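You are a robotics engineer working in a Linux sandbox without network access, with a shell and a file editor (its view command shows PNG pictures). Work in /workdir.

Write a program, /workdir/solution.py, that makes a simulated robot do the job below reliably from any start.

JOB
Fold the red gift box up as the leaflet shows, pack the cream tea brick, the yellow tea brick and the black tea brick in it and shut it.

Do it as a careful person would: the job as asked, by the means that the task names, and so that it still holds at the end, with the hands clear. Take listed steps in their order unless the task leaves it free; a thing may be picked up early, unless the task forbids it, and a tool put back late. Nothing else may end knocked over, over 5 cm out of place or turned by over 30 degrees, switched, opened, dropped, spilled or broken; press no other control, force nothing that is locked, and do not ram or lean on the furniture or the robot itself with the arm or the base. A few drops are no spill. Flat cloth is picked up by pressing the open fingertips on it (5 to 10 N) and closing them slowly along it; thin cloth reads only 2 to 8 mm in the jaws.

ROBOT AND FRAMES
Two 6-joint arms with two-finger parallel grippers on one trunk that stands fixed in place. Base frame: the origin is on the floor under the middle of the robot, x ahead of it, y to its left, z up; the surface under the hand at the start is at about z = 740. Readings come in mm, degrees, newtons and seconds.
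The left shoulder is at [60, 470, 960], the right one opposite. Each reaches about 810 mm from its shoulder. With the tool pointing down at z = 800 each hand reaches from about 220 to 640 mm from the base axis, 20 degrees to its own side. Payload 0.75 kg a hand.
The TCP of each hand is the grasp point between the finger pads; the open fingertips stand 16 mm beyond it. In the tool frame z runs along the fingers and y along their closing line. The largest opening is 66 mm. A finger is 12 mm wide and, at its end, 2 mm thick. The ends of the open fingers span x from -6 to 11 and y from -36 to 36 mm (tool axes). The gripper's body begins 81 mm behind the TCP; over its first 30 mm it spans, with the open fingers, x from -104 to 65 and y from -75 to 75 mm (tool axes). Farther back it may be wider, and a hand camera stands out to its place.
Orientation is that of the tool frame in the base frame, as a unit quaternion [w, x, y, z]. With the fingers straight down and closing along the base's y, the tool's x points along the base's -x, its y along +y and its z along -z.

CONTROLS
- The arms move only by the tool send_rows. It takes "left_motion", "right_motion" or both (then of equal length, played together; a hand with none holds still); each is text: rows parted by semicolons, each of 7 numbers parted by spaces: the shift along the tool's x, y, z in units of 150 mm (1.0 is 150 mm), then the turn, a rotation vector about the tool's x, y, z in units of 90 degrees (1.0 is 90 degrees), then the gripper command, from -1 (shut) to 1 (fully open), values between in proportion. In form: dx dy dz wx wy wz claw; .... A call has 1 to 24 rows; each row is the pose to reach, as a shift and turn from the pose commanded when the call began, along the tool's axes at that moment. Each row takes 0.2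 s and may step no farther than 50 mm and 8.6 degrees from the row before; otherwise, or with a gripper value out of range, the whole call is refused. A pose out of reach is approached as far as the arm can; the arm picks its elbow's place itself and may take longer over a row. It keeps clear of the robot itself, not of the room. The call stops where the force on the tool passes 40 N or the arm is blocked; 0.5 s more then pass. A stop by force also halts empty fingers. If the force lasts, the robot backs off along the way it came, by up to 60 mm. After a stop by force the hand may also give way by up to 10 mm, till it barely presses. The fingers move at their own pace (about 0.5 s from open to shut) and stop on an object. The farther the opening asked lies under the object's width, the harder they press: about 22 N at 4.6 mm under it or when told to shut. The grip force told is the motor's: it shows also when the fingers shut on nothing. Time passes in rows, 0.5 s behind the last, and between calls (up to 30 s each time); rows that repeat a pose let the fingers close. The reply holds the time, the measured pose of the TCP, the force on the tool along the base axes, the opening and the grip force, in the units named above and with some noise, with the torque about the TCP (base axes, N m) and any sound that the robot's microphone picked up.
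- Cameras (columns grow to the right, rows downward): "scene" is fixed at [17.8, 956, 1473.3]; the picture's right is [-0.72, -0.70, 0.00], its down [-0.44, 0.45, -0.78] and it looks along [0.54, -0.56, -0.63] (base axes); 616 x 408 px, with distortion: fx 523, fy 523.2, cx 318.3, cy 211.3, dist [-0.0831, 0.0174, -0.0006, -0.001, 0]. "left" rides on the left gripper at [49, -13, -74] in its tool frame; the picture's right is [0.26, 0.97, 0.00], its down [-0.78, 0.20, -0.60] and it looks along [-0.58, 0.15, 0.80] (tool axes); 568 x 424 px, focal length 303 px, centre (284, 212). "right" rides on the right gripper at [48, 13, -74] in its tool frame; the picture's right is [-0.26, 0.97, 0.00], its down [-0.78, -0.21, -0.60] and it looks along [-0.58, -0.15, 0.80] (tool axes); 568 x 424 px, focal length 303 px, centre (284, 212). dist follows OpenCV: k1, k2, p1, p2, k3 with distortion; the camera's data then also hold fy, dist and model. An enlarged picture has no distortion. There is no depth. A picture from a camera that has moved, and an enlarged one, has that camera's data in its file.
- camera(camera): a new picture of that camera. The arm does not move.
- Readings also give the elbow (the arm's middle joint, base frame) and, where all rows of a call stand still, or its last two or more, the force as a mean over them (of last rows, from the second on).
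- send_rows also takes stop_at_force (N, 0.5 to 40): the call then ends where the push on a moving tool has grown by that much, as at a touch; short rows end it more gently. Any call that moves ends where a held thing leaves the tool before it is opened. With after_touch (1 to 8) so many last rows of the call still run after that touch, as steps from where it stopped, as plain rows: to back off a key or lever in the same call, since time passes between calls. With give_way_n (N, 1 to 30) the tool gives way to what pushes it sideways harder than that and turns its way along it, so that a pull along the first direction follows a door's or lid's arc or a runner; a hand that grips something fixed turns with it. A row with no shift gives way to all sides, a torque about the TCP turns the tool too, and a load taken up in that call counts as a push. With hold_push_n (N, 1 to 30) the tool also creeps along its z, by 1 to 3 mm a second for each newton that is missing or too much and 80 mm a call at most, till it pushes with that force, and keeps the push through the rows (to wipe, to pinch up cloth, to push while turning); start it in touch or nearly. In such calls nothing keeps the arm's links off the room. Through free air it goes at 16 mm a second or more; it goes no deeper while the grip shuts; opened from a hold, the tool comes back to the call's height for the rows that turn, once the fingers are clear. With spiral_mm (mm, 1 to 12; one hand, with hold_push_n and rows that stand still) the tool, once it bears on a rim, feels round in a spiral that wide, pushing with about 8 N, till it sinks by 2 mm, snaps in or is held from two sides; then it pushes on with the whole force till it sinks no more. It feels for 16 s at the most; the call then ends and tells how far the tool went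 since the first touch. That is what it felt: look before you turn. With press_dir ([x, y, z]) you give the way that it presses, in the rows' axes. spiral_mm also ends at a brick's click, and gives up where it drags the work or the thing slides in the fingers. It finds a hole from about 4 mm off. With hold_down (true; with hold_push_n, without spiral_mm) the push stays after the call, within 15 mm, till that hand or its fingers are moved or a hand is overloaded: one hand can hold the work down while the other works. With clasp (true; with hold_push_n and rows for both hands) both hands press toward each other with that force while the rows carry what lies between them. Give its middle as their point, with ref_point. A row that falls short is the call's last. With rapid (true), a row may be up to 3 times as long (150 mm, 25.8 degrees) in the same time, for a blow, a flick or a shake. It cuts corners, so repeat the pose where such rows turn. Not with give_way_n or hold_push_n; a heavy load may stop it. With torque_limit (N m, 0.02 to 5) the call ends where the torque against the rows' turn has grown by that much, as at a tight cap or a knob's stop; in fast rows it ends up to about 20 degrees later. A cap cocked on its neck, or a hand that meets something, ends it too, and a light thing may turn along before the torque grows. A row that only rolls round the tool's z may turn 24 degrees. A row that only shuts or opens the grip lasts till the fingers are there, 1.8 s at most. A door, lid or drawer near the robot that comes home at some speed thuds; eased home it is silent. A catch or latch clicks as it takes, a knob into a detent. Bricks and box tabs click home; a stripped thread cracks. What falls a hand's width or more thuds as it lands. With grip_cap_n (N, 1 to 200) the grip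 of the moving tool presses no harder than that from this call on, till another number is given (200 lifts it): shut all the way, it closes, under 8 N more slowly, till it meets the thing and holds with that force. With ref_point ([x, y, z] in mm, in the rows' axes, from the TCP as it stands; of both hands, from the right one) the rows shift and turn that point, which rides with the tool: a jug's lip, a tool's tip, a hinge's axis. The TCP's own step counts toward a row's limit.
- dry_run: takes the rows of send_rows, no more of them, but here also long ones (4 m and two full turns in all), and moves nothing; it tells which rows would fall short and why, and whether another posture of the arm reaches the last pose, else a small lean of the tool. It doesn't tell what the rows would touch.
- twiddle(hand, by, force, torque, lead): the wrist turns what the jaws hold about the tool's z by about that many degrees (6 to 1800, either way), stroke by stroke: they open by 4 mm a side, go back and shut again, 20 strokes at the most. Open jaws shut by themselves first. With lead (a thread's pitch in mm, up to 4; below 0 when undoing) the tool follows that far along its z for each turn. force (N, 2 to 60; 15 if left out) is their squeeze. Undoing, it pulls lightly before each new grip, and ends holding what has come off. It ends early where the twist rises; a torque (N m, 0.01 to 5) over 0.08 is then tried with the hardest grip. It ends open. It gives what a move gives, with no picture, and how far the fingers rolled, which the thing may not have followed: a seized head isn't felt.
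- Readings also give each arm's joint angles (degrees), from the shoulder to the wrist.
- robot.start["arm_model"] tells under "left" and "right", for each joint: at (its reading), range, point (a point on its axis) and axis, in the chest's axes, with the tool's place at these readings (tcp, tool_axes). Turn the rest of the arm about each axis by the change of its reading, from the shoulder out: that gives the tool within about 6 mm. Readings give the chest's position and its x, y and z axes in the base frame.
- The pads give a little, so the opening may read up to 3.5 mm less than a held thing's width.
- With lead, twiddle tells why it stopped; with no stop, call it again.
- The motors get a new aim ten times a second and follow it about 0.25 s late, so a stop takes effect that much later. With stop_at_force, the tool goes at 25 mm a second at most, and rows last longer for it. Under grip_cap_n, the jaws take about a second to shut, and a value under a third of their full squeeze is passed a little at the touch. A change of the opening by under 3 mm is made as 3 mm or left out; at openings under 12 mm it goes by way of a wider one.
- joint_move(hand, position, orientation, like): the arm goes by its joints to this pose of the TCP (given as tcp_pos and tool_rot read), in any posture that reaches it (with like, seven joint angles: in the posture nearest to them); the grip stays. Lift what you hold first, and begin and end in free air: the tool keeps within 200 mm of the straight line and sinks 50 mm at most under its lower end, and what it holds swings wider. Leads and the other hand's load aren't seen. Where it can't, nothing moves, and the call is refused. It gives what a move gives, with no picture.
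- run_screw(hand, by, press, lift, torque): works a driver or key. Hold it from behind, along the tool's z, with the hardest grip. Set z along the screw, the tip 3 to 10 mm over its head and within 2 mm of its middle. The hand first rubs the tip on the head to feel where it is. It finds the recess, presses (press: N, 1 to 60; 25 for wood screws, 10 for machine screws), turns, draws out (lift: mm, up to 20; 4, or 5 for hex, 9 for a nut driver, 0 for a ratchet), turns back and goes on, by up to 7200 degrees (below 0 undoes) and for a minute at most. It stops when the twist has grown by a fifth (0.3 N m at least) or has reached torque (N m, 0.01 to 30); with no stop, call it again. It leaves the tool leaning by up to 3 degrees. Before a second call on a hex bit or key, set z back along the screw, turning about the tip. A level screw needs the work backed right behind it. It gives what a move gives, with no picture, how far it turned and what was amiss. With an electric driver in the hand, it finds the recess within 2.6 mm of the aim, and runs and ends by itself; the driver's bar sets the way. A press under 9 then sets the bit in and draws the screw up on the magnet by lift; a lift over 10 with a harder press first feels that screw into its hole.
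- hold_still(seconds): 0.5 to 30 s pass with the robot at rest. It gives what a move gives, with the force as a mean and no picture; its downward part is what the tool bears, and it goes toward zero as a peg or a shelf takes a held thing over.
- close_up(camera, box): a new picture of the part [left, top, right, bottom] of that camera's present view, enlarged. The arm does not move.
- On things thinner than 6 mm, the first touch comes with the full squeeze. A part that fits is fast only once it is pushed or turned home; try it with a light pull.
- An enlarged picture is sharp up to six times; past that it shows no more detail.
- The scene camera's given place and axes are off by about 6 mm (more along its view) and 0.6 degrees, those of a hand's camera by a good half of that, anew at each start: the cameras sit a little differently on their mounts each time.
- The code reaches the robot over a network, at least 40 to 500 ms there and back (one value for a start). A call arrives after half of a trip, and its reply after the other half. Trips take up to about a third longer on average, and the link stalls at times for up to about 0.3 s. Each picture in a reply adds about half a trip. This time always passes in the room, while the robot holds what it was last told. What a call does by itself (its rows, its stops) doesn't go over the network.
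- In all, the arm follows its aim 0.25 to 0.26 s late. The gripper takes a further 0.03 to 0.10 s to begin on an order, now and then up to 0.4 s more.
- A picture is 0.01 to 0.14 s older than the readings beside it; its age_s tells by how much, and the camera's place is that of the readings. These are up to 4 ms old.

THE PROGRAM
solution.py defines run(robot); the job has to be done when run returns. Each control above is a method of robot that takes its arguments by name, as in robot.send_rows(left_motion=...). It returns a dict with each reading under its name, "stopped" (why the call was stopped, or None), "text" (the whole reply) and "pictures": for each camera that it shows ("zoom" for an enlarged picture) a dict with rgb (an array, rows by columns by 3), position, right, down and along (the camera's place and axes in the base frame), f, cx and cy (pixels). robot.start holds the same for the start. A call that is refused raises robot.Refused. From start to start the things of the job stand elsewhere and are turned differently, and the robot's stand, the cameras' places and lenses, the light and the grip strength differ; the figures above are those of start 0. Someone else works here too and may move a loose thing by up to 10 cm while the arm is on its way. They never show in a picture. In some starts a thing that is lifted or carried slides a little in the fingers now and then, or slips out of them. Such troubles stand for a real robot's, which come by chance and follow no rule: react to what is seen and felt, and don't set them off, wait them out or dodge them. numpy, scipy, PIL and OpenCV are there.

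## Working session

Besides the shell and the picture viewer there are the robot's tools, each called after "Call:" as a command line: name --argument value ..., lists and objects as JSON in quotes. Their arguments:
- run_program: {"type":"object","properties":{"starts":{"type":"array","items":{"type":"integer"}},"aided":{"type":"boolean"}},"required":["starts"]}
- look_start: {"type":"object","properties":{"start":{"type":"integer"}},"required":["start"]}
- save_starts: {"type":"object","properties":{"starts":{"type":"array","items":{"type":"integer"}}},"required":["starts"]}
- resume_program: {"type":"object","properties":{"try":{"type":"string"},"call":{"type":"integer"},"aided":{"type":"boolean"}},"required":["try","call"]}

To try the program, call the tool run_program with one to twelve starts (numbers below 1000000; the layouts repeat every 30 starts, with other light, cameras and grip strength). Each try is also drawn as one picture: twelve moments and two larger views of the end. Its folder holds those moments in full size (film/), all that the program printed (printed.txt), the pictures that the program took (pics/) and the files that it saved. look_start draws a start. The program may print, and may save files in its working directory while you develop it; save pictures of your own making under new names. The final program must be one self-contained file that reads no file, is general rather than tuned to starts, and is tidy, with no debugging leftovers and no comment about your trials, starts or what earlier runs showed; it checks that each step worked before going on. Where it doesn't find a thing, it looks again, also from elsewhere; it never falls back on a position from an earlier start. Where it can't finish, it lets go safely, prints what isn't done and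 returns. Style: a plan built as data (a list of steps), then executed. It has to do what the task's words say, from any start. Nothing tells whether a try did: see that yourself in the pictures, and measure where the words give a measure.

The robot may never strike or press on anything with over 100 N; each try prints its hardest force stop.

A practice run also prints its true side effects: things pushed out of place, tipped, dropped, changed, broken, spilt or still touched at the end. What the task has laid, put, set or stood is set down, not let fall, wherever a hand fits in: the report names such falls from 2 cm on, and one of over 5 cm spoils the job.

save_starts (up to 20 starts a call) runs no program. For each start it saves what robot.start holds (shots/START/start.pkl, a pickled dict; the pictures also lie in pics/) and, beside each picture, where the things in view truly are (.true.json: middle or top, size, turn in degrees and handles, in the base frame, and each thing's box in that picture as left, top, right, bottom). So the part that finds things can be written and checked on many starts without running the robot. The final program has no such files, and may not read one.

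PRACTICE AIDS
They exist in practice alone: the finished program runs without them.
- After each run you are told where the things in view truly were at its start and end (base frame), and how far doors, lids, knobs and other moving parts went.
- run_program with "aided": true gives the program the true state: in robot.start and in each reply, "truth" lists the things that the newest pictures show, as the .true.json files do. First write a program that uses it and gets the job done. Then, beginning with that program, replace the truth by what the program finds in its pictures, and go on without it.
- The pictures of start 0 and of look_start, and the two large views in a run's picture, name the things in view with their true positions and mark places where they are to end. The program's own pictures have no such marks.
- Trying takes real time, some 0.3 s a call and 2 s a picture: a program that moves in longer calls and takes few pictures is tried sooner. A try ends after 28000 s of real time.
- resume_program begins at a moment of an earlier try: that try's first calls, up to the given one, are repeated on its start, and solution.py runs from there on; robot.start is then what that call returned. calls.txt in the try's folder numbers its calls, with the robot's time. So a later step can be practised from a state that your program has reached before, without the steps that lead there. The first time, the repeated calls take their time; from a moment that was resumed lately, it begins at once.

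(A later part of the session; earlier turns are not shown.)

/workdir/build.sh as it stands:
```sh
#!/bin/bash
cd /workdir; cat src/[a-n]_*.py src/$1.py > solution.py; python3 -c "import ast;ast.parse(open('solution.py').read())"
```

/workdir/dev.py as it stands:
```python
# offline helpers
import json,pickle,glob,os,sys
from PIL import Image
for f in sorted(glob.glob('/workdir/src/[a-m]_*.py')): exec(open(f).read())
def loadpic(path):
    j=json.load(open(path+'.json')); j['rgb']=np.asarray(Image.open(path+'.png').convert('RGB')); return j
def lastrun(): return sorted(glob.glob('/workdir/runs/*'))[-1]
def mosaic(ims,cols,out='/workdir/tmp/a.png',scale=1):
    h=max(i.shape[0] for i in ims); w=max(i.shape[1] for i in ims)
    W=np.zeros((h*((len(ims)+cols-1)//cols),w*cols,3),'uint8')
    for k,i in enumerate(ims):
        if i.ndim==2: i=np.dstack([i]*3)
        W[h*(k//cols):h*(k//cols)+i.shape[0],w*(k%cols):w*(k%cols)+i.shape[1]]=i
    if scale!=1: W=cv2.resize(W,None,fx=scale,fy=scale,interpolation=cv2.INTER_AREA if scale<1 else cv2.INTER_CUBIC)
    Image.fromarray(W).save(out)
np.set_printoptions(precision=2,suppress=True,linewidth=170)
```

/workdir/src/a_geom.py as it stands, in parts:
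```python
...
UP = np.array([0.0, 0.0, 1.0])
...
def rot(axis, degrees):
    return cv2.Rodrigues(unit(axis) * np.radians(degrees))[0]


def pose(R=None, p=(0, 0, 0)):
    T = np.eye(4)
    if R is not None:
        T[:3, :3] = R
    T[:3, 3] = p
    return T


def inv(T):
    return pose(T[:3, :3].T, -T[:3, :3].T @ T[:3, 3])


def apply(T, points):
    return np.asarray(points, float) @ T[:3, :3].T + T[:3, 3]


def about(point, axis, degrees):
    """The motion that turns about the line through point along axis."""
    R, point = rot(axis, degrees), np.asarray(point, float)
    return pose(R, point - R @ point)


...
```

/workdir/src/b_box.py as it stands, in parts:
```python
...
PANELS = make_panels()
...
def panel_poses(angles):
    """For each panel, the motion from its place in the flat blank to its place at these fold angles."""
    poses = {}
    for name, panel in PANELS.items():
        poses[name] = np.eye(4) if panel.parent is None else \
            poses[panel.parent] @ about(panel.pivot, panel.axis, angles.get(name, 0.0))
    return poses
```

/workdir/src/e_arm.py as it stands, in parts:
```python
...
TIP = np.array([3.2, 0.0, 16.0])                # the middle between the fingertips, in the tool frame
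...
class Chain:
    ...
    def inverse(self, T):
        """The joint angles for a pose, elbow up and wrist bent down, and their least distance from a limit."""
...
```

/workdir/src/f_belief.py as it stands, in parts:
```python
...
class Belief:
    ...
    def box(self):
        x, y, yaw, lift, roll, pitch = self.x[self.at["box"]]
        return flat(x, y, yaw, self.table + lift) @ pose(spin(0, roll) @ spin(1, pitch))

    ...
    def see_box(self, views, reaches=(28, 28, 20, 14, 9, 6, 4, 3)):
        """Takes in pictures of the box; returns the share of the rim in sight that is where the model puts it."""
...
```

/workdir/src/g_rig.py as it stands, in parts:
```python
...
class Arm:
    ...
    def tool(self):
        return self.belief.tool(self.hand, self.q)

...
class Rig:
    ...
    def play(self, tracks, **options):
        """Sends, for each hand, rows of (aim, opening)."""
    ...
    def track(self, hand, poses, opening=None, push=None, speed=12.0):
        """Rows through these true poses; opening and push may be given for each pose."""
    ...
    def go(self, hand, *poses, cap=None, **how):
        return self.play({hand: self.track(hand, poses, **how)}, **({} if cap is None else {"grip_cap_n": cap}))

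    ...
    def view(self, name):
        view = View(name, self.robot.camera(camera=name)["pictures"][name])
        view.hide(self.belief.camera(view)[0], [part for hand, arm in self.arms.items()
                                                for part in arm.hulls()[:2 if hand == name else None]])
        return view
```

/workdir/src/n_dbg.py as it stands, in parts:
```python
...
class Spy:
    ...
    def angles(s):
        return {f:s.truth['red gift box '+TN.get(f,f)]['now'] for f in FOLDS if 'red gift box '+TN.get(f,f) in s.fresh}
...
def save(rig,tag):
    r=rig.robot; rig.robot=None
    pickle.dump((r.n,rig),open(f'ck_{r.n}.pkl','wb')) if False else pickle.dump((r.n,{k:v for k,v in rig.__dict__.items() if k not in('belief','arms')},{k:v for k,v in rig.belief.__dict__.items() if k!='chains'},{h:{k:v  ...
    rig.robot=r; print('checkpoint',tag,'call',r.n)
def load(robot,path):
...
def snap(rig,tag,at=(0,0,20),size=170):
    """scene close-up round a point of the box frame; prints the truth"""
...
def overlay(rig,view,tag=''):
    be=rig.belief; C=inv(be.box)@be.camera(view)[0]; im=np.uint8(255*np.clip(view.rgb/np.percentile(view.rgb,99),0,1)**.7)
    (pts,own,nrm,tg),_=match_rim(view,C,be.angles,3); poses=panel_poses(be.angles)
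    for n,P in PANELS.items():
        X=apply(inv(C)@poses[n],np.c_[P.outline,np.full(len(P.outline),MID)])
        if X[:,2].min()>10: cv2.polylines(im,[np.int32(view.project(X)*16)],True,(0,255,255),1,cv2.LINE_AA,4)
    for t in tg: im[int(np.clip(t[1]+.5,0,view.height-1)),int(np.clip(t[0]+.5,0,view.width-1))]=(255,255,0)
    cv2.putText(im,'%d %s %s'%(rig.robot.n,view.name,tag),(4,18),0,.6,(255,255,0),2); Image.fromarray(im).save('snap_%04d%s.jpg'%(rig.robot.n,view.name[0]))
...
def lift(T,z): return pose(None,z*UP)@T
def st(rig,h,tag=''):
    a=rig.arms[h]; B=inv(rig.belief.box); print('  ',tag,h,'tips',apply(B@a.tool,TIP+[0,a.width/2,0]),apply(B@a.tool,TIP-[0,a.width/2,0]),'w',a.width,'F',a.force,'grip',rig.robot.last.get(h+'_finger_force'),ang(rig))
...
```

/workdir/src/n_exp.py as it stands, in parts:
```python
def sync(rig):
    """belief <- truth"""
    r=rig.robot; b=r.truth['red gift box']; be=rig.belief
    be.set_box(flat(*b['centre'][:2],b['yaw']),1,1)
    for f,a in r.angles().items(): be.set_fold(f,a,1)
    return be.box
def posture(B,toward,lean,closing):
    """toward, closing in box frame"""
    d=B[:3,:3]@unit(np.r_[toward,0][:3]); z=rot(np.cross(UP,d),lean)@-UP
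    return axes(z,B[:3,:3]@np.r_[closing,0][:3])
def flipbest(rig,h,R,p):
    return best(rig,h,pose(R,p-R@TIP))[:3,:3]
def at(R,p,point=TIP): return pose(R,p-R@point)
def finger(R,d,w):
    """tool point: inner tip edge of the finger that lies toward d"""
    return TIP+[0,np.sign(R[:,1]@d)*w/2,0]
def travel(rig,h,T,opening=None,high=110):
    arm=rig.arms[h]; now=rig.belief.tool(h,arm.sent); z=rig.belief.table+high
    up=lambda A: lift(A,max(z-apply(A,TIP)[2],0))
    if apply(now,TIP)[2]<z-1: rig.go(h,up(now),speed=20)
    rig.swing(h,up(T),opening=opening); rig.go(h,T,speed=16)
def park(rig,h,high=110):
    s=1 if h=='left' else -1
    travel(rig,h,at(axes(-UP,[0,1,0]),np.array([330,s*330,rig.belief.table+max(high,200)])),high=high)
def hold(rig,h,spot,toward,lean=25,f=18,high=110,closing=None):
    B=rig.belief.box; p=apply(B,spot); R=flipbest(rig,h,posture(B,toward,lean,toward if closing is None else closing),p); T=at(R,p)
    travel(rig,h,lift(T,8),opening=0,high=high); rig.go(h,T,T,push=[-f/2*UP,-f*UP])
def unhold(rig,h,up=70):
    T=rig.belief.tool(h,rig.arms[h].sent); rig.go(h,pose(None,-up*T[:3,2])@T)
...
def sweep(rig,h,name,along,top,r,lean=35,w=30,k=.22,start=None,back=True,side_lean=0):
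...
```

```bash
cd /workdir && ls tmp pics runs | head -100; ls runs/023_start12 | head -30; cat shots/0/pics/*scene*.true.json | head -150
```

```text
pics:

runs:
002_start0
003_start4
004_start4
005_start4
006_start12
006_start4
007_start12
007_start4
008_start4
009_start12
010_start12
011_start12
012_start12
013_start12
014_start12
015_start12
016_start12
017_start12
018_start12
019_start12
020_start12
021_start12
022_start12
023_start12

tmp:
a.png
cal.pkl
m0.png
m1.png
calls.txt
ck_105.pkl
ck_53.pkl
film
film.png
pics
printed.txt
snap_0038.jpg
snap_0053.jpg
snap_0059.jpg
snap_0069.jpg
snap_0078.jpg
snap_0088.jpg
snap_0105.jpg
solution.py
{"time_s": 0.0, "things": [{"name": "red gift box", "centre": [381.0, 175.0, 741.0], "size": [203.0, 123.0, 3.0], "yaw": -75.0, "tilt": 0, "foot_top_z": [740.0, 743.0], "box": [408, 195, 495, 273]}, {"name": "tea brick", "centre": [412.0, -17.0, 749.0], "size": [44.0, 76.0, 18.0], "yaw": 132.0, "tilt": 0, "foot_top_z": [740.0, 758.0], "box": [469, 173, 506, 191]}, {"name": "red gift box inside", "top": [383.0, 176.0, 743.0], "size": [176.0, 86.0], "yaw": -75.0}, {"name": "tea brick", "centre": [529.0, -192.0, 749.0], "size": [44.0, 76.0, 18.0], "yaw": -78.0, "tilt": 0, "foot_top_z": [740.0, 758.0], "box": [464, 125, 498, 145]}, {"name": "tea brick", "centre": [541.0, -81.0, 749.0], "size": [44.0, 76.0, 18.0], "yaw": -72.0, "tilt": 0, "foot_top_z": [740.0, 758.0], "box": [438, 139, 472, 160]}, {"name": "red gift box right front ear", "centre": [330.0, 33.0, 741.0], "handles": [[307.0, 32.0, 741.0]], "moves": "turns", "axis": [-0.26, 0.97, 0.0], "pivot": [357.0, 40.0, 741.0], "now": -0.0, "shut_open": [90.0, 0.0], "box": [494, 201, 523, 219]}, {"name": "red gift box right side", "centre": [413.0, 55.0, 741.0], "moves": "turns", "axis":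 [-0.97, -0.26, 0.0], "pivot": [408.0, 77.0, 741.0], "now": 0.0, "shut_open": [90.0, 0.0], "box": [442, 185, 499, 211]}, {"name": "red gift box left side", "centre": [350.0, 295.0, 741.0], "moves": "turns", "axis": [0.97, 0.26, 0.0], "pivot": [355.0, 273.0, 741.0], "now": 0.0, "shut_open": [90.0, 0.0], "box": [401, 251, 468, 288]}, {"name": "red gift box front wall", "centre": [300.0, 154.0, 741.0], "moves": "turns", "axis": [-0.26, 0.97, 0.0], "pivot": [322.0, 159.0, 741.0], "now": -0.0, "shut_open": [90.0, 0.0], "box": [468, 212, 516, 281]}, {"name": "red gift box back wall", "centre": [463.0, 197.0, 741.0], "moves": "turns", "axis": [0.26, -0.97, 0.0], "pivot": [441.0, 191.0, 741.0], "now": -0.0, "shut_open": [90.0, 0.0], "box": [387, 190, 440, 251]}, {"name": "red gift box left front ear", "centre": [266.0, 273.0, 741.0], "handles": [[247.0, 258.0, 741.0]], "moves": "turns", "axis": [-0.26, 0.97, 0.0], "pivot": [293.0, 281.0, 741.0], "now": -0.0, "shut_open": [90.0, 0.0], "box": [460, 272, 497, 295]}, {"name": "red gift box wall top", "centre": [275.0, 147.0, 741.0], "moves": "turns", "axis": [-0.26, 0.97, 0.0], "pivot": [278.0, 148.0, 741.0], "now": -0.0, "shut_open": [90.0, 0.0], "box": [492, 219, 518, 281]}, {"name": "red gift box left back ear", "centre": [430.0, 317.0, 741.0], "handles": [[451.0, 313.0, 741.0]], "moves": "turns", "axis": [0.26, -0.97, 0.0], "pivot": [406.0, 311.0, 741.0], "now": 0.0, "shut_open": [90.0, 0.0], "box": [379, 243, 409, 265]}, {"name": "red gift box inner wall", "centre": [250.0, 140.0, 741.0], "handles": [[237.0, 137.0, 741.0]], "moves": "turns", "axis": [-0.26, 0.97, 0.0], "pivot": [272.0, 146.0, 741.0], "now": -0.0, "shut_open": [90.0, 0.0], "box": [495, 220, 538, 288]}, {"name": "red gift box right back ear", "centre": [494.0, 77.0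, 741.0], "handles": [[511.0, 86.0, 741.0]], "moves": "turns", "axis": [0.26, -0.97, 0.0], "pivot": [470.0, 70.0, 741.0], "now": 0.0, "shut_open": [90.0, 0.0], "box": [421, 181, 448, 196]}, {"name": "red gift box lid", "centre": [539.0, 217.0, 741.0], "moves": "turns", "axis": [0.26, -0.97, 0.0], "pivot": [484.0, 203.0, 741.0], "now": -0.0, "shut_open": [90.0, 0.0], "box": [337, 177, 421, 243]}]}
```

View /workdir/start0/pics/000_scene.png

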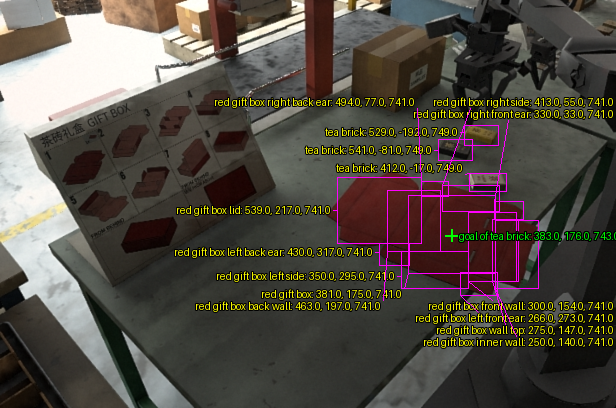

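```bash
cd /workdir && ls runs/002_start0/pics runs/003_start4/pics runs/004_start4/pics | grep -v json | head -80; ls tmp
```

```text
runs/002_start0/pics:
000_left.png
000_right.png
000_scene.png
001_zoom.png
002_zoom.png
003_zoom.png
004_zoom.png
005_zoom.png
006_zoom.png

runs/003_start4/pics:
000_left.png
000_right.png
000_scene.png
001_zoom.png
002_zoom.png
003_zoom.png
004_zoom.png
006_left.png

runs/004_start4/pics:
000_left.png
000_right.png
000_scene.png
001_zoom.png
002_zoom.png
003_zoom.png
004_zoom.png
005_zoom.png
006_zoom.png
007_zoom.png
008_zoom.png
009_zoom.png
010_zoom.png
a.png
cal.pkl
m0.png
m1.png
```

```bash
cd /workdir && python3 -c "
from dev import *
fs=sorted(glob.glob('runs/002_start0/pics/*zoom.png'))
ims=[np.asarray(Image.open(f).convert('RGB')) for f in fs]
print([i.shape for i in ims])
ims=[np.uint8(255*np.clip(i/np.percentile(i,99),0,1)**.7) for i in ims]
mosaic(ims,3,scale=.8)
"
```

```text
[(411, 616, 3), (411, 616, 3), (411, 616, 3), (411, 616, 3), (411, 616, 3), (411, 616, 3)]
```

View /workdir/tmp/a.png

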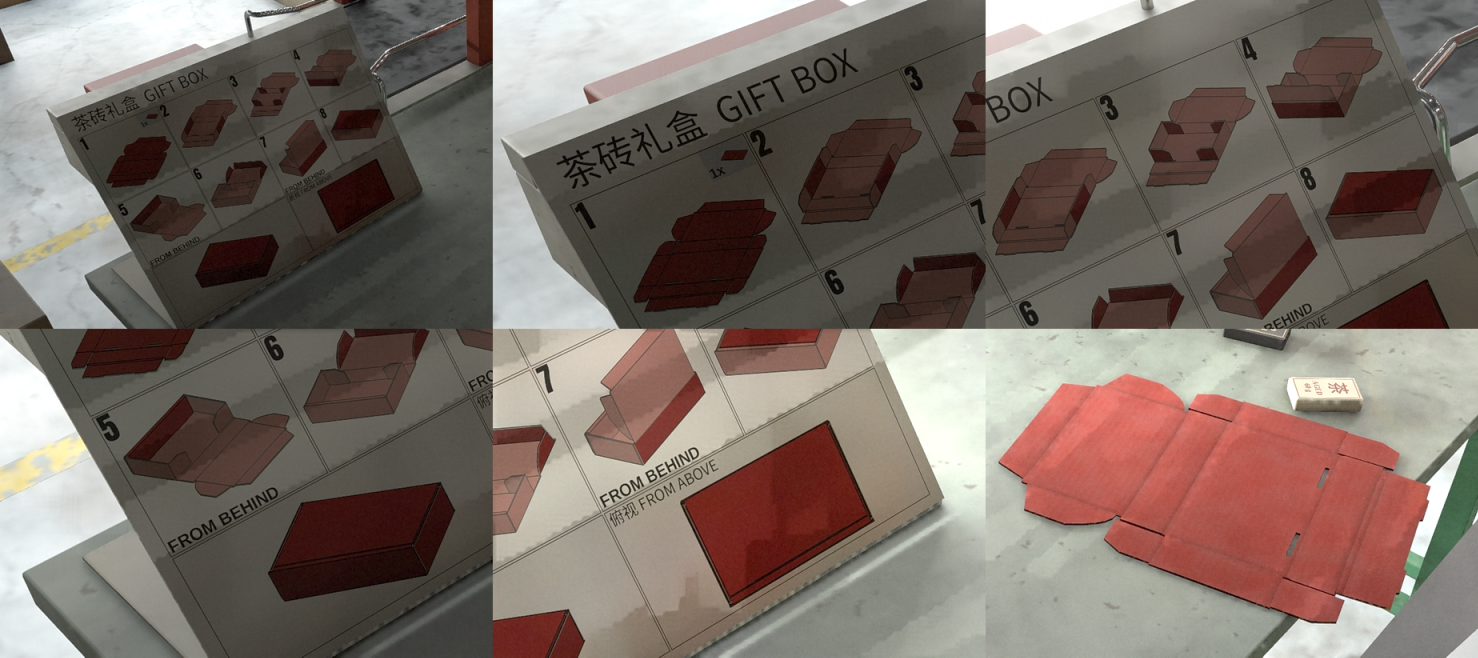

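```bash
cd /workdir && cat >> src/n_exp.py <<'EOF'
def duo(rig,h,poses,pushes,o=None,N=22,share=.6,opening=None,**opt):
    """one row per pose; holder o counters the horizontal push"""
    pushes=np.broadcast_to(pushes,(len(poses),3))
    tr={h:rig.track(h,poses,opening=opening,push=pushes,speed=999)}
    if o:
        H=rig.belief.tool(o,rig.arms[o].sent); c=-share*pushes*[1,1,0]
        c*=np.minimum(1,.35*N/(np.linalg.norm(c,axis=1,keepdims=True)+1e-9))
        tr[o]=rig.track(o,[H]*len(poses),push=c-N*UP,speed=999)
    return rig.play(tr,**opt)
def pry(rig,h,o,edge,out,path,F=14,lean=20,steps=1,N=22,w=66,closing=None):
    """edge, out in box frame; path: list of (inward, up, direction of push in deg below horizontal, f across)"""
    be=rig.belief; B=be.box; arm=rig.arms[h]; d=B[:3,:3]@np.r_[out,0]; p=apply(B,(*edge,0))
    R=flipbest(rig,h,posture(B,out,lean,out),p); pt=finger(R,d,w)
    T=at(R,p+5*d,pt); travel(rig,h,lift(T,7),opening=w); duo(rig,h,[T,T],[-4*UP,-9*UP],o,N)
    dz=(apply(arm.tool,pt)-p)[2]; T=at(R,p+dz*UP,pt); st(rig,h,'down %.1f'%dz)
    duo(rig,h,[T]*4,[-9*UP-F*s*d for s in(.3,.6,1,1.2)],o,N); st(rig,h,'pushed')
    for part in np.array_split(np.array(path),steps):
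        duo(rig,h,[pose(None,-a*d+b*UP)@T for a,b,_,_ in part],[rot(np.cross(d,UP),t)@(-F*d+f*UP) for _,_,t,f in part],o,N); st(rig,h,'lifted')
    P=be.tool(h,arm.sent); duo(rig,h,[pose(None,s*d)@P for s in (4,10,18)],np.zeros(3),o,N); st(rig,h,'released')
def arc_path(L,top,k=.22,step=4): return [(L*(1-np.cos(np.radians(a))),L*np.sin(np.radians(a)),a,k*min(a,13+.42*(a-13))) for a in np.arange(0,top+1,step)]
EOF
cat > src/x_2.py <<'EOF'
def run(robot):
    rig=load(robot,'023_start12/ck_53.pkl'); be=rig.belief
    snap(rig,'pre',(0,0,0),300); B=sync(rig)
    for h,o,s,lean in (('right','left',1,20),('left','right',-1,8)):
        park(rig,h); hold(rig,o,(-s*30,0,1),(-s,0),f=22); snap(rig,'hold',(0,0,0),200); sync(rig)
        pry(rig,h,o,(s*146,0),(s,0),arc_path(44.5,44),lean=lean,steps=3); snap(rig,'started',(0,0,0),200); sync(rig)
        if be.angles[h+' side']<4: unhold(rig,o); continue
        sweep(rig,h,h+' side',0,140,35); unhold(rig,o); snap(rig,'swept',(0,0,0),200); sync(rig)
    save(rig,'sides')
EOF
./build.sh x_2
```

```text
(no output)
```

Call:
resume_program --try "023_start12" --call 53 --aided true

```text
start 12: the program ran to its end; ended at 139 s after 35 calls; force stops 0; side effects: none; picture: runs/024_start12/film.png
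truly, at the start (base frame, mm): red gift box middle [406.0, 112.0, 741.0], turned 31.0 degrees; tea brick middle [551.0, -61.0, 749.0], turned 58.0 degrees; red gift box inside top [405.0, 113.0, 743.0], turned 31.0 degrees; tea brick middle [279.0, -153.0, 749.0], turned 10.0 degrees; tea brick middle [368.0, -188.0, 749.0], turned 105.0 degrees; red gift box back wall middle [363.0, 185.0, 741.0], turned to -0.0 degrees (shut 90.0, open 0.0); red gift box left back ear middle [257.0, 121.0, 741.0], turned to 0.0 degrees (shut 90.0, open 0.0); red gift box left side middle [299.0, 49.0, 741.0], turned to 0.0 degrees (shut 90.0, open 0.0); red gift box lid middle [323.0, 253.0, 741.0], turned to -0.0 degrees (shut 90.0, open 0.0); red gift box left lid wing middle [224.0, 197.0, 741.0], turned to 0.0 degrees (shut 90.0, open 0.0); red gift box left front ear middle [343.0, -26.0, 741.0], turned to -0.0 degrees (shut 90.0, open 0.0); red gift box front wall middle [449.0, 39.0, 741.0], turned to -0.0 degrees (shut 90.0, open 0.0); red gift box lid flap middle [285.0, 317.0, 741.0], turned to 0.0 degrees (shut 90.0, open 0.0); red gift box right back ear middle [470.0, 247.0, 741.0], turned to 0.0 degrees (shut 90.0, open 0.0); red gift box right lid wing middle [419.0, 313.0, 741.0], turned to 0.0 degrees (shut 90.0, open 0.0); red gift box wall top middle [462.0, 17.0, 741.0], turned to -0.0 degrees (shut 90.0, open 0.0)
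truly, at the end (base frame, mm): red gift box middle [402.0, -7.0, 741.0], turned -88.0 degrees; tea brick middle [574.0, -171.0, 749.0], turned 110.0 degrees; red gift box inside top [404.0, -7.0, 743.0], turned -88.0 degrees; tea brick middle [256.0, -159.0, 749.0], turned 30.0 degrees; red gift box left side middle [399.0, 117.0, 742.0], turned to 0.0 degrees (shut 90.0, open 0.0); red gift box left back ear middle [482.0, 119.0, 742.0], turned to 0.0 degrees (shut 90.0, open 0.0); red gift box right side middle [406.0, -132.0, 742.0], turned to 0.0 degrees (shut 90.0, open 0.0); red gift box left front ear middle [312.0, 114.0, 742.0], turned to 0.0 degrees (shut 90.0, open 0.0); red gift box back wall middle [487.0, -5.0, 742.0], turned to 0.0 degrees (shut 90.0, open 0.0); red gift box right back ear middle [490.0, -129.0, 742.0], turned to 0.1 degrees (shut 90.0, open 0.0); red gift box front wall middle [318.0, -10.0, 742.0], turned to 0.1 degrees (shut 90.0, open 0.0); red gift box right front ear middle [319.0, -134.0, 742.0], turned to 0.1 degrees (shut 90.0, open 0.0); red gift box wall top middle [292.0, -11.0, 742.0], turned to 0.0 degrees (shut 90.0, open 0.0); red gift box inner wall middle [267.0, -11.0, 742.0], turned to 0.0 degrees (shut 90.0, open 0.0); red gift box left lid wing middle [565.0, 111.0, 742.0], turned to 0.1 degrees (shut 90.0, open 0.0); red gift box right lid wing middle [572.0, -116.0, 742.0], turned to 0.0 degrees (shut 90.0, open 0.0)
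truly, parts that move: red gift box back wall turns from 90 (shut) to 0 (open) degrees: -0 at the start, -0.1 to -0 on the way, 0 at the end; red gift box left back ear turns from 90 (shut) to 0 (open) degrees: 0 at the start, 0 to 0.5 on the way, 0 at the end; red gift box left side turns from 90 (shut) to 0 (open) degrees: 0 at the start, -0.3 to 2.9 on the way, 0 at the end; red gift box lid turns from 90 (shut) to 0 (open) degrees: -0 at the start, -0 to 0.2 on the way, -0 at the end; red gift box left lid wing turns from 90 (shut) to 0 (open) degrees: 0 at the start, 0 to 0.1 on the way, 0.1 at the end; red gift box left front ear turns from 90 (shut) to 0 (open) degrees: -0 at the start, -0 to -0 on the way, 0 at the end; red gift box front wall turns from 90 (shut) to 0 (open) degrees: -0 at the start, -0 to 0.1 on the way, 0.1 at the end; red gift box lid flap turns from 90 (shut) to 0 (open) degrees: 0 at the start, 0 to 0 on the way, -0 at the end
[54 93s] pre box [404, -8, 742] -88 tilt 0 
[60 101s] hold box [404, -8, 741] -88 tilt 0 
   down 2.4 right tips [86.2 -2.8 25. ] [147.9  -2.1   2.4] w 65.7 F [-0.9 -2.  19.4] grip 0.1 | t0 
   pushed right tips [79.4 -1.8 25.5] [141.3  -1.7   2.7] w 66.0 F [ -6.1 -11.5   9.3] grip 0.0 | t0 
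   lifted right tips [73.  -2.5 38.3] [134.7  -1.9  14.9] w 66.0 F [-1.3 -2.3 -6.4] grip 0.0 | t0 
   lifted right tips [69.1 -5.1 47.2] [130.8  -4.4  24. ] w 66.0 F [-1.7 -0.9 -7.1] grip 0.1 | t0 
   lifted right tips [64.1 -6.2 54.4] [125.9  -5.7  31.2] w 66.0 F [-2.7 -2.1 -7.5] grip 0.0 | t0 
   released right tips [87.7 -1.  54.9] [149.8  -0.5  32.3] w 66.0 F [11.2  9.2 -4.2] grip 0.0 | t0 
[69 113s] started box [405, -9, 741] -88 tilt 0 
[78 125s] hold box [403, -6, 741] -88 tilt 0 
   down -1.1 left tips [-151.8   -1.9   -1.1] [-86.4  -2.4   8. ] w 66.0 F [ 2.9 -1.9 15.5] grip 0.0 | t0 
   pushed left tips [-146.7   -1.    -1.1] [-81.3  -0.5   7.8] w 66.0 F [-7.2 13.3 12.2] grip 0.7 | t0 
   lifted left tips [-136.8   -1.1   12.2] [-71.6  -1.7  22.6] w 66.0 F [-0.1 -0.2 -6.2] grip 0.1 | t0 
   lifted left tips [-132.4   -3.    23. ] [-67.2  -3.3  33.5] w 66.0 F [-0.9  1.1 -5.2] grip 0.1 | t0 
   lifted left tips [-126.1   -3.9   30. ] [-60.9  -4.1  40.5] w 66.0 F [ 0.3  0.4 -5.9] grip 0.0 | t0 
   released left tips [-151.6    0.1   30. ] [-86.3  -0.2  39.2] w 66.0 F [ 9.8 -9.2 -4.3] grip 0.1 | t0 
[87 137s] started box [403, -5, 741] -88 tilt 0 
checkpoint sides call 88
```

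```bash
cd /workdir && for r in 016 017 018; do echo "== $r"; sed -n '/^def run/,$p' runs/${r}_start12/solution.py | head -32; done; grep -h "" runs/017_start12/printed.txt | cut -c1-170 | head -30
```

```text
== 016
def run(robot):
    rig=load(robot,'010_start12/ck_37.pkl'); be=rig.belief; B=be.box; h='left'; arm=rig.arms[h]
    for at,d,f,shift,turn in (((0,0),0,6,(0,40),0),((0,0),0,6,(0,0),-20),((0,0),0,15,(0,0),-20),((124,0),90,8,(0,0),-20),((0,84),0,8,(0,0),-20),((0,238),0,8,(0,0),20),((112,165),90,8,(0,0),-20),((124,66),90,8,(0,0),-20)):
        snap(rig,'pre',(0,0,0),300); B,u,v=true_box(rig)
        c=apply(B,(*at,.5)); y=rot(UP,d)@u
        T=best(rig,h,hand_pose(c,-UP,y))
        rig.swing(h,lift(T,50),opening=66); rig.go(h,lift(T,6)); 
        rig.go(h,T,push=-f*UP)
        M=pose(None,(*shift,0))@about(c,UP,turn)
        rig.go(h,M@T,push=-f*UP); st(rig,h); rig.go(h,lift(M@T,50))
        B2,_,_=true_box(rig); print(at,f,'asked',shift,turn,'got',(apply(B2,(*at,.5))-c)[:2],yaw_of(B2)-yaw_of(B))
== 017
def run(robot):
    rig=load(robot,'010_start12/ck_37.pkl'); be=rig.belief; B=be.box; h='left'; arm=rig.arms[h]
    def A(): return rig.robot.angles()['right side']
    def pivot(T,w0,w):
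        return pose(None,(w-w0)/2*(T[:3,1]*np.sign(T[:3,1]@u)))@T
    for k in range(7):
        snap(rig,'pre',(110,0,20),110); B,u,v=true_box(rig); th=A()
        out=101.5+44.5*np.cos(np.radians(th))+1.5*np.sin(np.radians(th))
        if th<12: cap,f,ui,rocks=9,22,86,(15,30)
        elif th<42: cap,f,ui,rocks=8,18,86,(15,30)
        else: cap,f,ui,rocks=12,8,94,(10,20,30) if th<80 else (30,40,50)
        w=min(66,out+6-ui) if th<42 else 50; inner=apply(B,(ui if th<42 else 84,0,.5))
        T=best(rig,h,hand_pose(inner+u*w/2,-UP,u)); T=about(inner,v,2.7 if th<42 else 0)@T
        rig.swing(h,lift(T,70),opening=w); rig.go(h,lift(T,6)); 
        if th<42:
            rig.go(h,T,T,push=[-f/2*UP,-f*.8*UP]); rig.go(h,T,T,T,T,T,opening=0,push=-f*.8*UP,cap=cap)
        else:
            T=pose(None,apply(B,(101.5,0,2.5))-apply(T,TIP))@T; inner=apply(B,(101.5,0,1.5))
            rig.go(h,T,T,T,T,T,T,T,opening=0,cap=cap)
        st(rig,h,'closed')
        for a in rocks:
            P=about(inner,v,-a)@T
            rig.go(h,P,push=-f*UP-(4*u if th<42 else 0),speed=10); st(rig,h,a)
        snap(rig,'rocked',(110,0,20),110)
        if th>=42: P=T; rig.go(h,P); st(rig,h,'back')
        else: P=lift(P,3)
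        rig.go(h,P,P,P,opening=66 if th<42 else 40,cap=200); rig.go(h,pose(None,-20*P[:3,2]+50*UP)@P); print('rest',A())
        if A()>92: break
    snap(rig,'end',(110,0,20),110); save(rig,'side')
== 018
def run(robot):
    rig=load(robot,'017_start12/ck_108.pkl'); be=rig.belief; h='left'; arm=rig.arms[h]
    snap(rig,'pre',(110,0,20),110); B,u,v=true_box(rig)
    def A(): return rig.robot.angles()['right side']
    R=rot(v,40)@axes(-UP,u)
    def at(uu,z): return best(rig,h,pose(R,apply(B,(uu,0,z))-R@(TIP+[0,33,0])))
    rig.swing(h,at(170,60),opening=66)
    H=best(rig,'right',hand_pose(apply(B,(10,0,2)),-UP+.35*u+.3*v,u))
    rig.swing('right',lift(H,50),opening=0); rig.go('right',lift(H,4)); rig.go('right',H,H,push=[-8*UP,-16*UP]); st(rig,'right')
    rig.go(h,at(160,3)); rig.go(h,at(134,3)); st(rig,h)
    def arc(a,r=34): a=np.radians(a); return at(101.5+r*np.cos(a)+1.5*np.sin(a),max(1.5+r*np.sin(a)-1.5*np.cos(a),1))
    now=10
    for top in (60,90,110,130,150,170):
        rig.go(h,*[arc(a) for a in np.arange(now,top+1,10)],speed=8); a1=A(); st(rig,h,top); snap(rig,top,(110,0,20),110)
        now=top-70 if top>70 else 10
        rig.go(h,*[arc(a) for a in np.arange(top,now-1,-10)],speed=10); a2=A(); rig.robot.hold_still(seconds=3); print('top',a1,'rest',a2,A())
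    rig.go(h,at(170,60))
    snap(rig,'end',(110,0,20),110); save(rig,'side')
[38 55s] pre box [406, 112, 741] 31 tilt 0 
   closed left tips [147.3   0.6  -2.7] [86.5  1.2  0.5] w 60.9 F [ 3.1  0.4 22.8] grip 7.1 | t0 
   15 left tips [145.2   0.9  13.1] [86.7  1.3  1.1] w 59.7 F [10.8 -6.5  9.6] grip 7.5 | t0 rs=19.7
   30 left tips [126.8   1.8  20.6] [89.2  1.8  2.1] w 42.0 F [ 3.2 -3.1  2.1] grip 0.0 | t0 rs=7.5
[45 72s] rocked box [409, 114, 742] 31 tilt 0 rs=7
rest 7.5
[48 75s] pre box [405, 112, 742] 31 tilt 0 rs=7
   closed left tips [148.2   2.2  -2.4] [88.6  2.4  0.7] w 59.7 F [-1.1  1.6 21.5] grip 6.0 | t0 rs=7.5
   15 left tips [145.3   2.2  13.1] [88.7  2.5  1.2] w 57.9 F [10.7 -5.3 10.9] grip 8.4 | t0 rs=28.0
   30 left tips [121.1   4.7  15.3] [94.4  4.8  2.2] w 29.7 F [ 3.7 -2.4  2.9] grip 0.0 | t0 rs=15.6
[55 91s] rocked box [405, 112, 741] 31 tilt 0 rs=15
rest 15.6
[58 94s] pre box [399, 108, 742] 31 tilt 0 rs=15
   closed left tips [145.2   2.1  -2.6] [87.9  2.2  0.6] w 57.3 F [-4.7  1.7 19. ] grip 4.7 | t0 rs=15.5
   15 left tips [136.1   2.5  11. ] [90.9  2.7  1.5] w 46.2 F [ 2.8 -1.9  0.9] grip 0.9 | t0 rs=30.9
   30 left tips [128.9   2.4  20.3] [92.4  2.3  2. ] w 40.8 F [10.  -7.1  1.7] grip 9.1 | t0 rs=44.0
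[65 109s] rocked box [391, 103, 741] 31 tilt 0 rs=44
rest 17.0
[68 112s] pre box [385, 100, 742] 31 tilt 0 rs=17
   closed left tips [145.4   1.7  -2.3] [87.9  2.   0.9] w 57.6 F [-5.1  2.  19.5] grip 9.2 | t0 rs=16.9
   15 left tips [141.6   1.7  12.6] [87.9  1.8  1.3] w 54.9 F [ 9.9 -6.   7.7] grip 6.4 | t0 rs=38.1
   30 left tips [127.5   3.5  20.6] [91.8  3.7  2.8] w 39.9 F [ 4.6 -2.4  5.1] grip 8.1 | t0 rs=44.5
[75 127s] rocked box [376, 95, 741] 31 tilt 0 rs=44
rest 18.6
[78 130s] pre box [372, 93, 742] 31 tilt 0 rs=18
   closed left tips [144.3   1.6  -2.1] [87.4  1.9  1. ] w 57.0 F [ 1.4 -1.  20.4] grip 8.7 | t0 rs=18.6
   15 left tips [135.3   2.5  10.7] [93.   2.6  1.7] w 43.2 F [ 1.3  0.6 -0.5] grip 0.2 | t0 rs=29.9
   30 left tips [128.2   2.4  20.7] [92.7  2.6  3.1] w 39.6 F [ 2.8 -0.8  7.7] grip 5.8 | t0 rs=44.7
[85 145s] rocked box [364, 88, 741] 31 tilt 0 rs=44
rest 19.4
```

```bash
cd /workdir && cat >> src/n_exp.py <<'EOF'
def look(rig,h,show=False):
    be=rig.belief; v=rig.view(h); before=apply(inv(be.box),rig.arms[h].tip)
    for k in be.at[h+' joints']: be.P[k,k]+=.1**2
    met,tried=be.see_box([v],(20,14,9,6,4,3))
    if show: overlay(rig,v)
    print('   look',h,int(met.sum()),int(tried.sum()),'shift',apply(inv(be.box),rig.arms[h].tip)-before)
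def hover(rig,h,Tb,opening,up=18,high=110,show=False,back=(0,0,0)):
    """Tb in the box frame; returns the world pose after a look"""
    be=rig.belief; T=be.box@pose(None,up*UP+back)@Tb
    travel(rig,h,T,opening=opening,high=high); look(rig,h,show)
    return be.box@Tb
def bpose(rig,h,toward,lean,closing,p,w=0,fing=None):
    B=rig.belief.box; R=flipbest(rig,h,posture(B,toward,lean,closing),apply(B,p)); R=B[:3,:3].T@R
    return at(R,np.array(p,float),TIP if fing is None else finger(R,np.r_[fing,0][:3],w))
def crack(rig,h,s,f=20,cap=9,a=17):
    be=rig.belief; w=64
    Tb=about((s*87,0,3),(0,s,0),2.7)@bpose(rig,h,(s,0),0,(s,0),(s*87,0,2),w,(-s,0))
    T=hover(rig,h,Tb,w); B=be.box; inner=apply(B,(s*87,0,3)); u=s*B[:3,0]
    rig.go(h,lift(T,5)); rig.go(h,T,T,push=[-f/2*UP,-f*.8*UP]); rig.go(h,T,T,T,T,T,opening=0,push=-f*.8*UP,cap=cap); st(rig,h,'closed')
    P=about(inner,np.cross(UP,u),-a)@T
    rig.go(h,P,push=-f*UP-4*u,speed=10); st(rig,h,'rocked')
    P=lift(P,3); rig.go(h,P,P,P,opening=66,cap=200); rig.go(h,pose(None,-20*P[:3,2]+30*UP)@P); st(rig,h,'rest')
EOF
cat > src/x_2.py <<'EOF'
def run(robot):
    rig=load(robot,'023_start12/ck_53.pkl'); be=rig.belief
    snap(rig,'pre',(0,0,0),300); B=sync(rig)
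    for h,o,s in (('right','left',1),('left','right',-1)):
        park(rig,o); crack(rig,h,s); snap(rig,'cracked',(0,0,0),200); sync(rig)
        if be.angles[h+' side']<3: continue
        park(rig,h); hold(rig,o,(-s*30,0,1),(-s,0),f=22); snap(rig,'hold',(0,0,0),200); sync(rig)
        sweep(rig,h,h+' side',0,140,35); unhold(rig,o); snap(rig,'swept',(0,0,0),200); sync(rig)
    save(rig,'sides')
EOF
./build.sh x_2
```

```text
(no output)
```

Call:
resume_program --try "023_start12" --call 53 --aided true

```text
start 12: the program ran to its end; ended at 202 s after 73 calls; force stops 0; side effects: none; picture: runs/025_start12/film.png
truly, at the start (base frame, mm): red gift box middle [406.0, 112.0, 741.0], turned 31.0 degrees; tea brick middle [551.0, -61.0, 749.0], turned 58.0 degrees; red gift box inside top [405.0, 113.0, 743.0], turned 31.0 degrees; tea brick middle [279.0, -153.0, 749.0], turned 10.0 degrees; tea brick middle [368.0, -188.0, 749.0], turned 105.0 degrees; red gift box back wall middle [363.0, 185.0, 741.0], turned to -0.0 degrees (shut 90.0, open 0.0); red gift box left back ear middle [257.0, 121.0, 741.0], turned to 0.0 degrees (shut 90.0, open 0.0); red gift box left side middle [299.0, 49.0, 741.0], turned to 0.0 degrees (shut 90.0, open 0.0); red gift box lid middle [323.0, 253.0, 741.0], turned to -0.0 degrees (shut 90.0, open 0.0); red gift box left lid wing middle [224.0, 197.0, 741.0], turned to 0.0 degrees (shut 90.0, open 0.0); red gift box left front ear middle [343.0, -26.0, 741.0], turned to -0.0 degrees (shut 90.0, open 0.0); red gift box front wall middle [449.0, 39.0, 741.0], turned to -0.0 degrees (shut 90.0, open 0.0); red gift box lid flap middle [285.0, 317.0, 741.0], turned to 0.0 degrees (shut 90.0, open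 0.0); red gift box right back ear middle [470.0, 247.0, 741.0], turned to 0.0 degrees (shut 90.0, open 0.0); red gift box right lid wing middle [419.0, 313.0, 741.0], turned to 0.0 degrees (shut 90.0, open 0.0); red gift box wall top middle [462.0, 17.0, 741.0], turned to -0.0 degrees (shut 90.0, open 0.0)
truly, at the end (base frame, mm): red gift box middle [406.0, -7.0, 742.0], turned -88.0 degrees; tea brick middle [573.0, -171.0, 749.0], turned 110.0 degrees; red gift box inside top [408.0, -7.0, 743.0], turned -88.0 degrees; red gift box right side middle [410.0, -112.0, 764.0], turned to 80.9 degrees (shut 90.0, open 0.0); red gift box left side middle [402.0, 99.0, 764.0], turned to 79.7 degrees (shut 90.0, open 0.0); red gift box right front ear middle [324.0, -119.0, 763.0], turned to -8.5 degrees (shut 90.0, open 0.0); red gift box left back ear middle [486.0, 104.0, 763.0], turned to -4.0 degrees (shut 90.0, open 0.0); red gift box left front ear middle [316.0, 98.0, 763.0], turned to -4.0 degrees (shut 90.0, open 0.0); red gift box back wall middle [491.0, -3.0, 742.0], turned to -0.0 degrees (shut 90.0, open 0.0); red gift box front wall middle [322.0, -10.0, 742.0], turned to 0.0 degrees (shut 90.0, open 0.0); red gift box wall top middle [296.0, -11.0, 742.0], turned to 0.0 degrees (shut 90.0, open 0.0); red gift box inner wall middle [271.0, -12.0, 742.0], turned to 0.0 degrees (shut 90.0, open 0.0); red gift box right lid wing middle [576.0, -114.0, 742.0], turned to 0.0 degrees (shut 90.0, open 0.0); red gift box lid middle [570.0, 0.0, 741.0], turned to 0.0 degrees (shut 90.0, open 0.0); red gift box left lid wing middle [568.0, 113.0, 742.0], turned to 0.1 degrees (shut 90.0, open 0.0); red gift box lid flap middle [644.0, 2.0, 742.0], turned to 0.0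 degrees (shut 90.0, open 0.0)
truly, parts that move: red gift box back wall turns from 90 (shut) to 0 (open) degrees: -0 at the start, -0 to -0 on the way, -0 at the end; red gift box left back ear turns from 90 (shut) to 0 (open) degrees: 0 at the start, -17.6 to 0 on the way, -4 at the end; red gift box left side turns from 90 (shut) to 0 (open) degrees: 0 at the start, 0 to 142.4 on the way, 79.7 at the end; red gift box lid turns from 90 (shut) to 0 (open) degrees: -0 at the start, -0 to -0 on the way, 0 at the end; red gift box left lid wing turns from 90 (shut) to 0 (open) degrees: 0 at the start, 0 to 0.1 on the way, 0.1 at the end; red gift box left front ear turns from 90 (shut) to 0 (open) degrees: -0 at the start, -17.6 to -0 on the way, -4 at the end; red gift box front wall turns from 90 (shut) to 0 (open) degrees: -0 at the start, -0 to -0 on the way, 0 at the end; red gift box lid flap turns from 90 (shut) to 0 (open) degrees: 0 at the start, 0 to 0 on the way, 0 at the end
[54 93s] pre box [404, -8, 742] -88 tilt 0 
   look right 137 137 shift [-4.5  0.9  0.3]
   closed right tips [87.4 -2.1  2.3] [147.9  -2.   -0.6] w 60.6 F [-7.  -5.4 20. ] grip 6.8 | t0 
   rocked right tips [87.7 -2.6  2.6] [145.   -2.5  17.1] w 59.1 F [ -9.8 -12.4  19.8] grip 6.3 | t0 rs=23.2
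   rest right tips [80.9 -2.  53.3] [144.8  -1.9  69.9] w 66.0 F [-1.5 -2.4 -6.6] grip 0.0 | t0 rs=4.8
[66 112s] cracked box [404, -8, 742] -88 tilt 0 rs=4
[73 124s] hold box [405, -9, 741] -88 tilt 0 rs=4
   top [ 9.9 12.  -4.5] right tips [49.2  1.8 41.8] [74.2  1.8 24.1] w 30.6 F [ -8.6 -10.9   5.8] grip 2.3 | t0 rs=143.6 rfe=-22.6 rbe=-22.5
   rest right tips [109.1  -1.2 100.3] [133.7  -1.1  83. ] w 30.0 F [ 6.3  4.5 -5.2] grip 0.1 | t0 rs=81.1 rfe=-8.5 rbe=-8.5
[89 146s] swept box [405, -6, 741] -87 tilt 0 rs=81 rfe=-8 rbe=-8
   look left 132 132 shift [-3.  -2.5  0.6]
   closed left tips [-146.6   -0.5   -0.1] [-88.2  -0.9   2.8] w 58.5 F [-7.7  7.7 19.7] grip 5.8 | t0 rs=81.0 rfe=-8.5 rbe=-8.5
   rocked left tips [-143.7   -0.3   16.8] [-88.1  -0.8   3.3] w 57.3 F [-6.7  9.  16.9] grip 5.9 | t0 rs=81.0 rfe=-8.5 rbe=-8.5 ls=21.9
   rest left tips [-145.5   -0.5   69.9] [-81.6  -0.4  53.7] w 66.0 F [ 0.4  0.2 -6.1] grip 0.0 | t0 rs=81.0 rfe=-8.5 rbe=-8.5 ls=4.2
[103 168s] cracked box [405, -5, 742] -88 tilt 0 rs=81 rfe=-8 rbe=-8 ls=4
[110 179s] hold box [406, -5, 741] -88 tilt 0 rs=81 rfe=-8 rbe=-8 ls=4
   top [  8.  -14.1  -1.3] left tips [-76.6  -1.2  20.2] [-51.3  -1.   37.9] w 30.9 F [-7.3 11.9  2.5] grip 3.7 | t0 rs=80.9 rfe=-8.5 rbe=-8.5 ls=142.2 lfe=-17.6 lbe=-17.5
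   rest left tips [-134.9    0.2   84. ] [-110.4    0.2  101.2] w 30.0 F [ 8.1 -7.1 -6.2] grip 0.0 | t0 rs=80.9 rfe=-8.5 rbe=-8.5 ls=79.7 lfe=-4.0 lbe=-4.0
[126 202s] swept box [406, -7, 742] -88 tilt 0 rs=80 rbe=-8 ls=79 lfe=-4 lbe=-4
checkpoint sides call 126
```

```bash
cd /workdir && cat >> src/n_exp.py <<'EOF'
def ear_pose(be,name,a,r=27,depth=17,side=None):
    P=PANELS[name]; up=PANELS[P.parent].out; z=-up; x=P.out
    R=np.column_stack([x,np.cross(z,x),z]); p=P.pivot+r*P.out+(19.8-depth)*up
    an=dict(be.angles); an[name]=a
    if side is not None: an[P.parent]=side
    return panel_poses(an)[name]@at(R,p)
def turn_ear(rig,h,name,top,k=3.3):
    be=rig.belief; a0=be.angles[name]; P=PANELS[name]
    print(name,'room',[round(rig.arms[h].chain.inverse(be.box@ear_pose(be,name,a))[1]) for a in (0,50,100,150)],[round(rig.arms[h].chain.inverse(be.box@ear_pose(be,name,a))[0][5]) for a in (0,50,100,150)])
    hover(rig,h,ear_pose(be,name,a0),26,up=32,show=True)
    B=be.box; T=B@ear_pose(be,name,a0); rig.go(h,T); rig.go(h,T,T,opening=0,cap=200); st(rig,h,'pinched')
    rig.go(h,*[B@ear_pose(be,name,a) for a in np.arange(a0,top,7)],B@ear_pose(be,name,top),speed=30); st(rig,h,'top')
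    rig.go(h,*[B@ear_pose(be,name,a) for a in np.linspace(top,top-62,9)],speed=30); st(rig,h,'back')
    T=B@ear_pose(be,name,top-62); rig.go(h,T,T,opening=22); rig.go(h,pose(None,-40*T[:3,2])@T); st(rig,h,'rest')
EOF
cat > src/x_2.py <<'EOF'
def run(robot):
    rig=load(robot,'025_start12/ck_126.pkl'); be=rig.belief
    snap(rig,'pre',(0,0,0),200); B=sync(rig)
    for h,o,s in (('left','right',-1),('right','left',1)):
        park(rig,h); hold(rig,o,(-s*45,0,1),(-s,0),f=20,lean=30); snap(rig,'hold',(0,0,0),200); sync(rig)
        for e in (' front ear',' back ear'):
            turn_ear(rig,h,h+e,150); snap(rig,e,(0,0,0),200); sync(rig)
        unhold(rig,o,90)
    save(rig,'ears')
EOF
./build.sh x_2
```

```text
(no output)
```

Call:
resume_program --try "025_start12" --call 126 --aided true

```text
start 12: the program crashed; ended at 217 s after 14 calls; force stops 0; side effects: brick box is still touched; brick box left front ear is still touched; picture: runs/026_start12/film.png
truly, at the start (base frame, mm): red gift box middle [406.0, 112.0, 741.0], turned 31.0 degrees; tea brick middle [551.0, -61.0, 749.0], turned 58.0 degrees; red gift box inside top [405.0, 113.0, 743.0], turned 31.0 degrees; tea brick middle [279.0, -153.0, 749.0], turned 10.0 degrees; tea brick middle [368.0, -188.0, 749.0], turned 105.0 degrees; red gift box back wall middle [363.0, 185.0, 741.0], turned to -0.0 degrees (shut 90.0, open 0.0); red gift box left back ear middle [257.0, 121.0, 741.0], turned to 0.0 degrees (shut 90.0, open 0.0); red gift box left side middle [299.0, 49.0, 741.0], turned to 0.0 degrees (shut 90.0, open 0.0); red gift box lid middle [323.0, 253.0, 741.0], turned to -0.0 degrees (shut 90.0, open 0.0); red gift box left lid wing middle [224.0,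 197.0, 741.0], turned to 0.0 degrees (shut 90.0, open 0.0); red gift box left front ear middle [343.0, -26.0, 741.0], turned to -0.0 degrees (shut 90.0, open 0.0); red gift box front wall middle [449.0, 39.0, 741.0], turned to -0.0 degrees (shut 90.0, open 0.0); red gift box lid flap middle [285.0, 317.0, 741.0], turned to 0.0 degrees (shut 90.0, open 0.0); red gift box right back ear middle [470.0, 247.0, 741.0], turned to 0.0 degrees (shut 90.0, open 0.0); red gift box right lid wing middle [419.0, 313.0, 741.0], turned to 0.0 degrees (shut 90.0, open 0.0); red gift box wall top middle [462.0, 17.0, 741.0], turned to -0.0 degrees (shut 90.0, open 0.0)
truly, at the end (base frame, mm): red gift box middle [407.0, -5.0, 741.0], turned -88.0 degrees; tea brick middle [573.0, -171.0, 749.0], turned 110.0 degrees; red gift box inside top [409.0, -5.0, 743.0], turned -88.0 degrees; tea brick middle [256.0, -159.0, 749.0], turned 30.0 degrees; red gift box left front ear middle [316.0, 99.0, 763.0], turned to -4.5 degrees (shut 90.0, open 0.0); red gift box right side middle [411.0, -110.0, 764.0], turned to 80.9 degrees (shut 90.0, open 0.0); red gift box left side middle [403.0, 100.0, 764.0], turned to 78.8 degrees (shut 90.0, open 0.0); red gift box right back ear middle [495.0, -111.0, 763.0], turned to -8.5 degrees (shut 90.0, open 0.0); red gift box back wall middle [491.0, -2.0, 742.0], turned to 0.0 degrees (shut 90.0, open 0.0); red gift box front wall middle [323.0, -9.0, 742.0], turned to 0.0 degrees (shut 90.0, open 0.0); red gift box right front ear middle [325.0, -118.0, 763.0], turned to -8.5 degrees (shut 90.0, open 0.0); red gift box wall top middle [297.0, -10.0, 742.0], turned to 0.0 degrees (shut 90.0, open 0.0); red gift box inner wall middle [272.0,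 -11.0, 742.0], turned to 0.0 degrees (shut 90.0, open 0.0); red gift box left back ear middle [487.0, 105.0, 763.0], turned to -4.0 degrees (shut 90.0, open 0.0); red gift box lid middle [570.0, 1.0, 742.0], turned to -0.0 degrees (shut 90.0, open 0.0); red gift box right lid wing middle [577.0, -113.0, 742.0], turned to 0.0 degrees (shut 90.0, open 0.0)
truly, parts that move: red gift box back wall turns from 90 (shut) to 0 (open) degrees: -0 at the start, -0 to -0 on the way, 0 at the end; red gift box left back ear turns from 90 (shut) to 0 (open) degrees: 0 at the start, -17.6 to 0 on the way, -4 at the end; red gift box left side turns from 90 (shut) to 0 (open) degrees: 0 at the start, 0 to 142.4 on the way, 78.8 at the end; red gift box lid turns from 90 (shut) to 0 (open) degrees: -0 at the start, -0 to -0 on the way, -0 at the end; red gift box left lid wing turns from 90 (shut) to 0 (open) degrees: 0 at the start, 0 to 0.1 on the way, 0.1 at the end; red gift box left front ear turns from 90 (shut) to 0 (open) degrees: -0 at the start, -17.6 to -0 on the way, -4.5 at the end; red gift box front wall turns from 90 (shut) to 0 (open) degrees: -0 at the start, -0 to -0 on the way, 0 at the end; red gift box lid flap turns from 90 (shut) to 0 (open) degrees: 0 at the start, 0 to 0 on the way, -0 at the end
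[127 202s] pre box [406, -7, 742] -88 tilt 0 rs=80 rfe=-8 ls=79 lfe=-4 lbe=-4
[135 211s] hold box [407, -6, 741] -88 tilt 0 rs=80 rfe=-8 ls=79 lfe=-4 lbe=-4
left front ear room [30, 33, 28, 9] [47, 98, 147, -166]
   look left 78 87 shift [-0.2 -1.1 -0.2]
   pinched left tips [-108.9  -84.9   26. ] [-107.1  -85.1   26.3] w 1.8 F [ 0.7 -2.4  7.3] grip 33.0 | t0 rs=80.9 rfe=-8.5 ls=78.7 lfe=-4.5 lbe=-4.0
Traceback (most recent call last):
  File "solution.py", line 953, in run
    turn_ear(rig,h,h+e,150); snap(rig,e,(0,0,0),200); sync(rig)
    ~~~~~~~~^^^^^^^^^^^^^^^
  File "solution.py", line 944, in turn_ear
    rig.go(h,*[B@ear_pose(be,name,a) for a in np.arange(a0,top,7)],B@ear_pose(be,name,top),speed=30); st(rig,h,'top')
    ~~~~~~^^^^^^^^^^^^^^^^^^^^^^^^^^^^^^^^^^^^^^^^^^^^^^^^^^^^^^^^^^^^^^^^^^^^^^^^^^^^^^^^^^^^^^^^^^
  File "solution.py", line 699, in go
    return self.play({hand: self.track(hand, poses, **how)}, **({} if cap is None else {"grip_cap_n": cap}))
                            ~~~~~~~~~~^^^^^^^^^^^^^^^^^^^^
  File "solution.py", line 692, in track
    readings += [arm.reading_for(T) for T in part]
                 ~~~~~~~~~~~~~~~^^^
  File "solution.py", line 612, in reading_for
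    raise Trouble(f"the {self.hand} hand does not reach {np.round(T[:3, 3])}")
<run_path>.Trouble: the left hand does not reach [364.  85. 785.]
```

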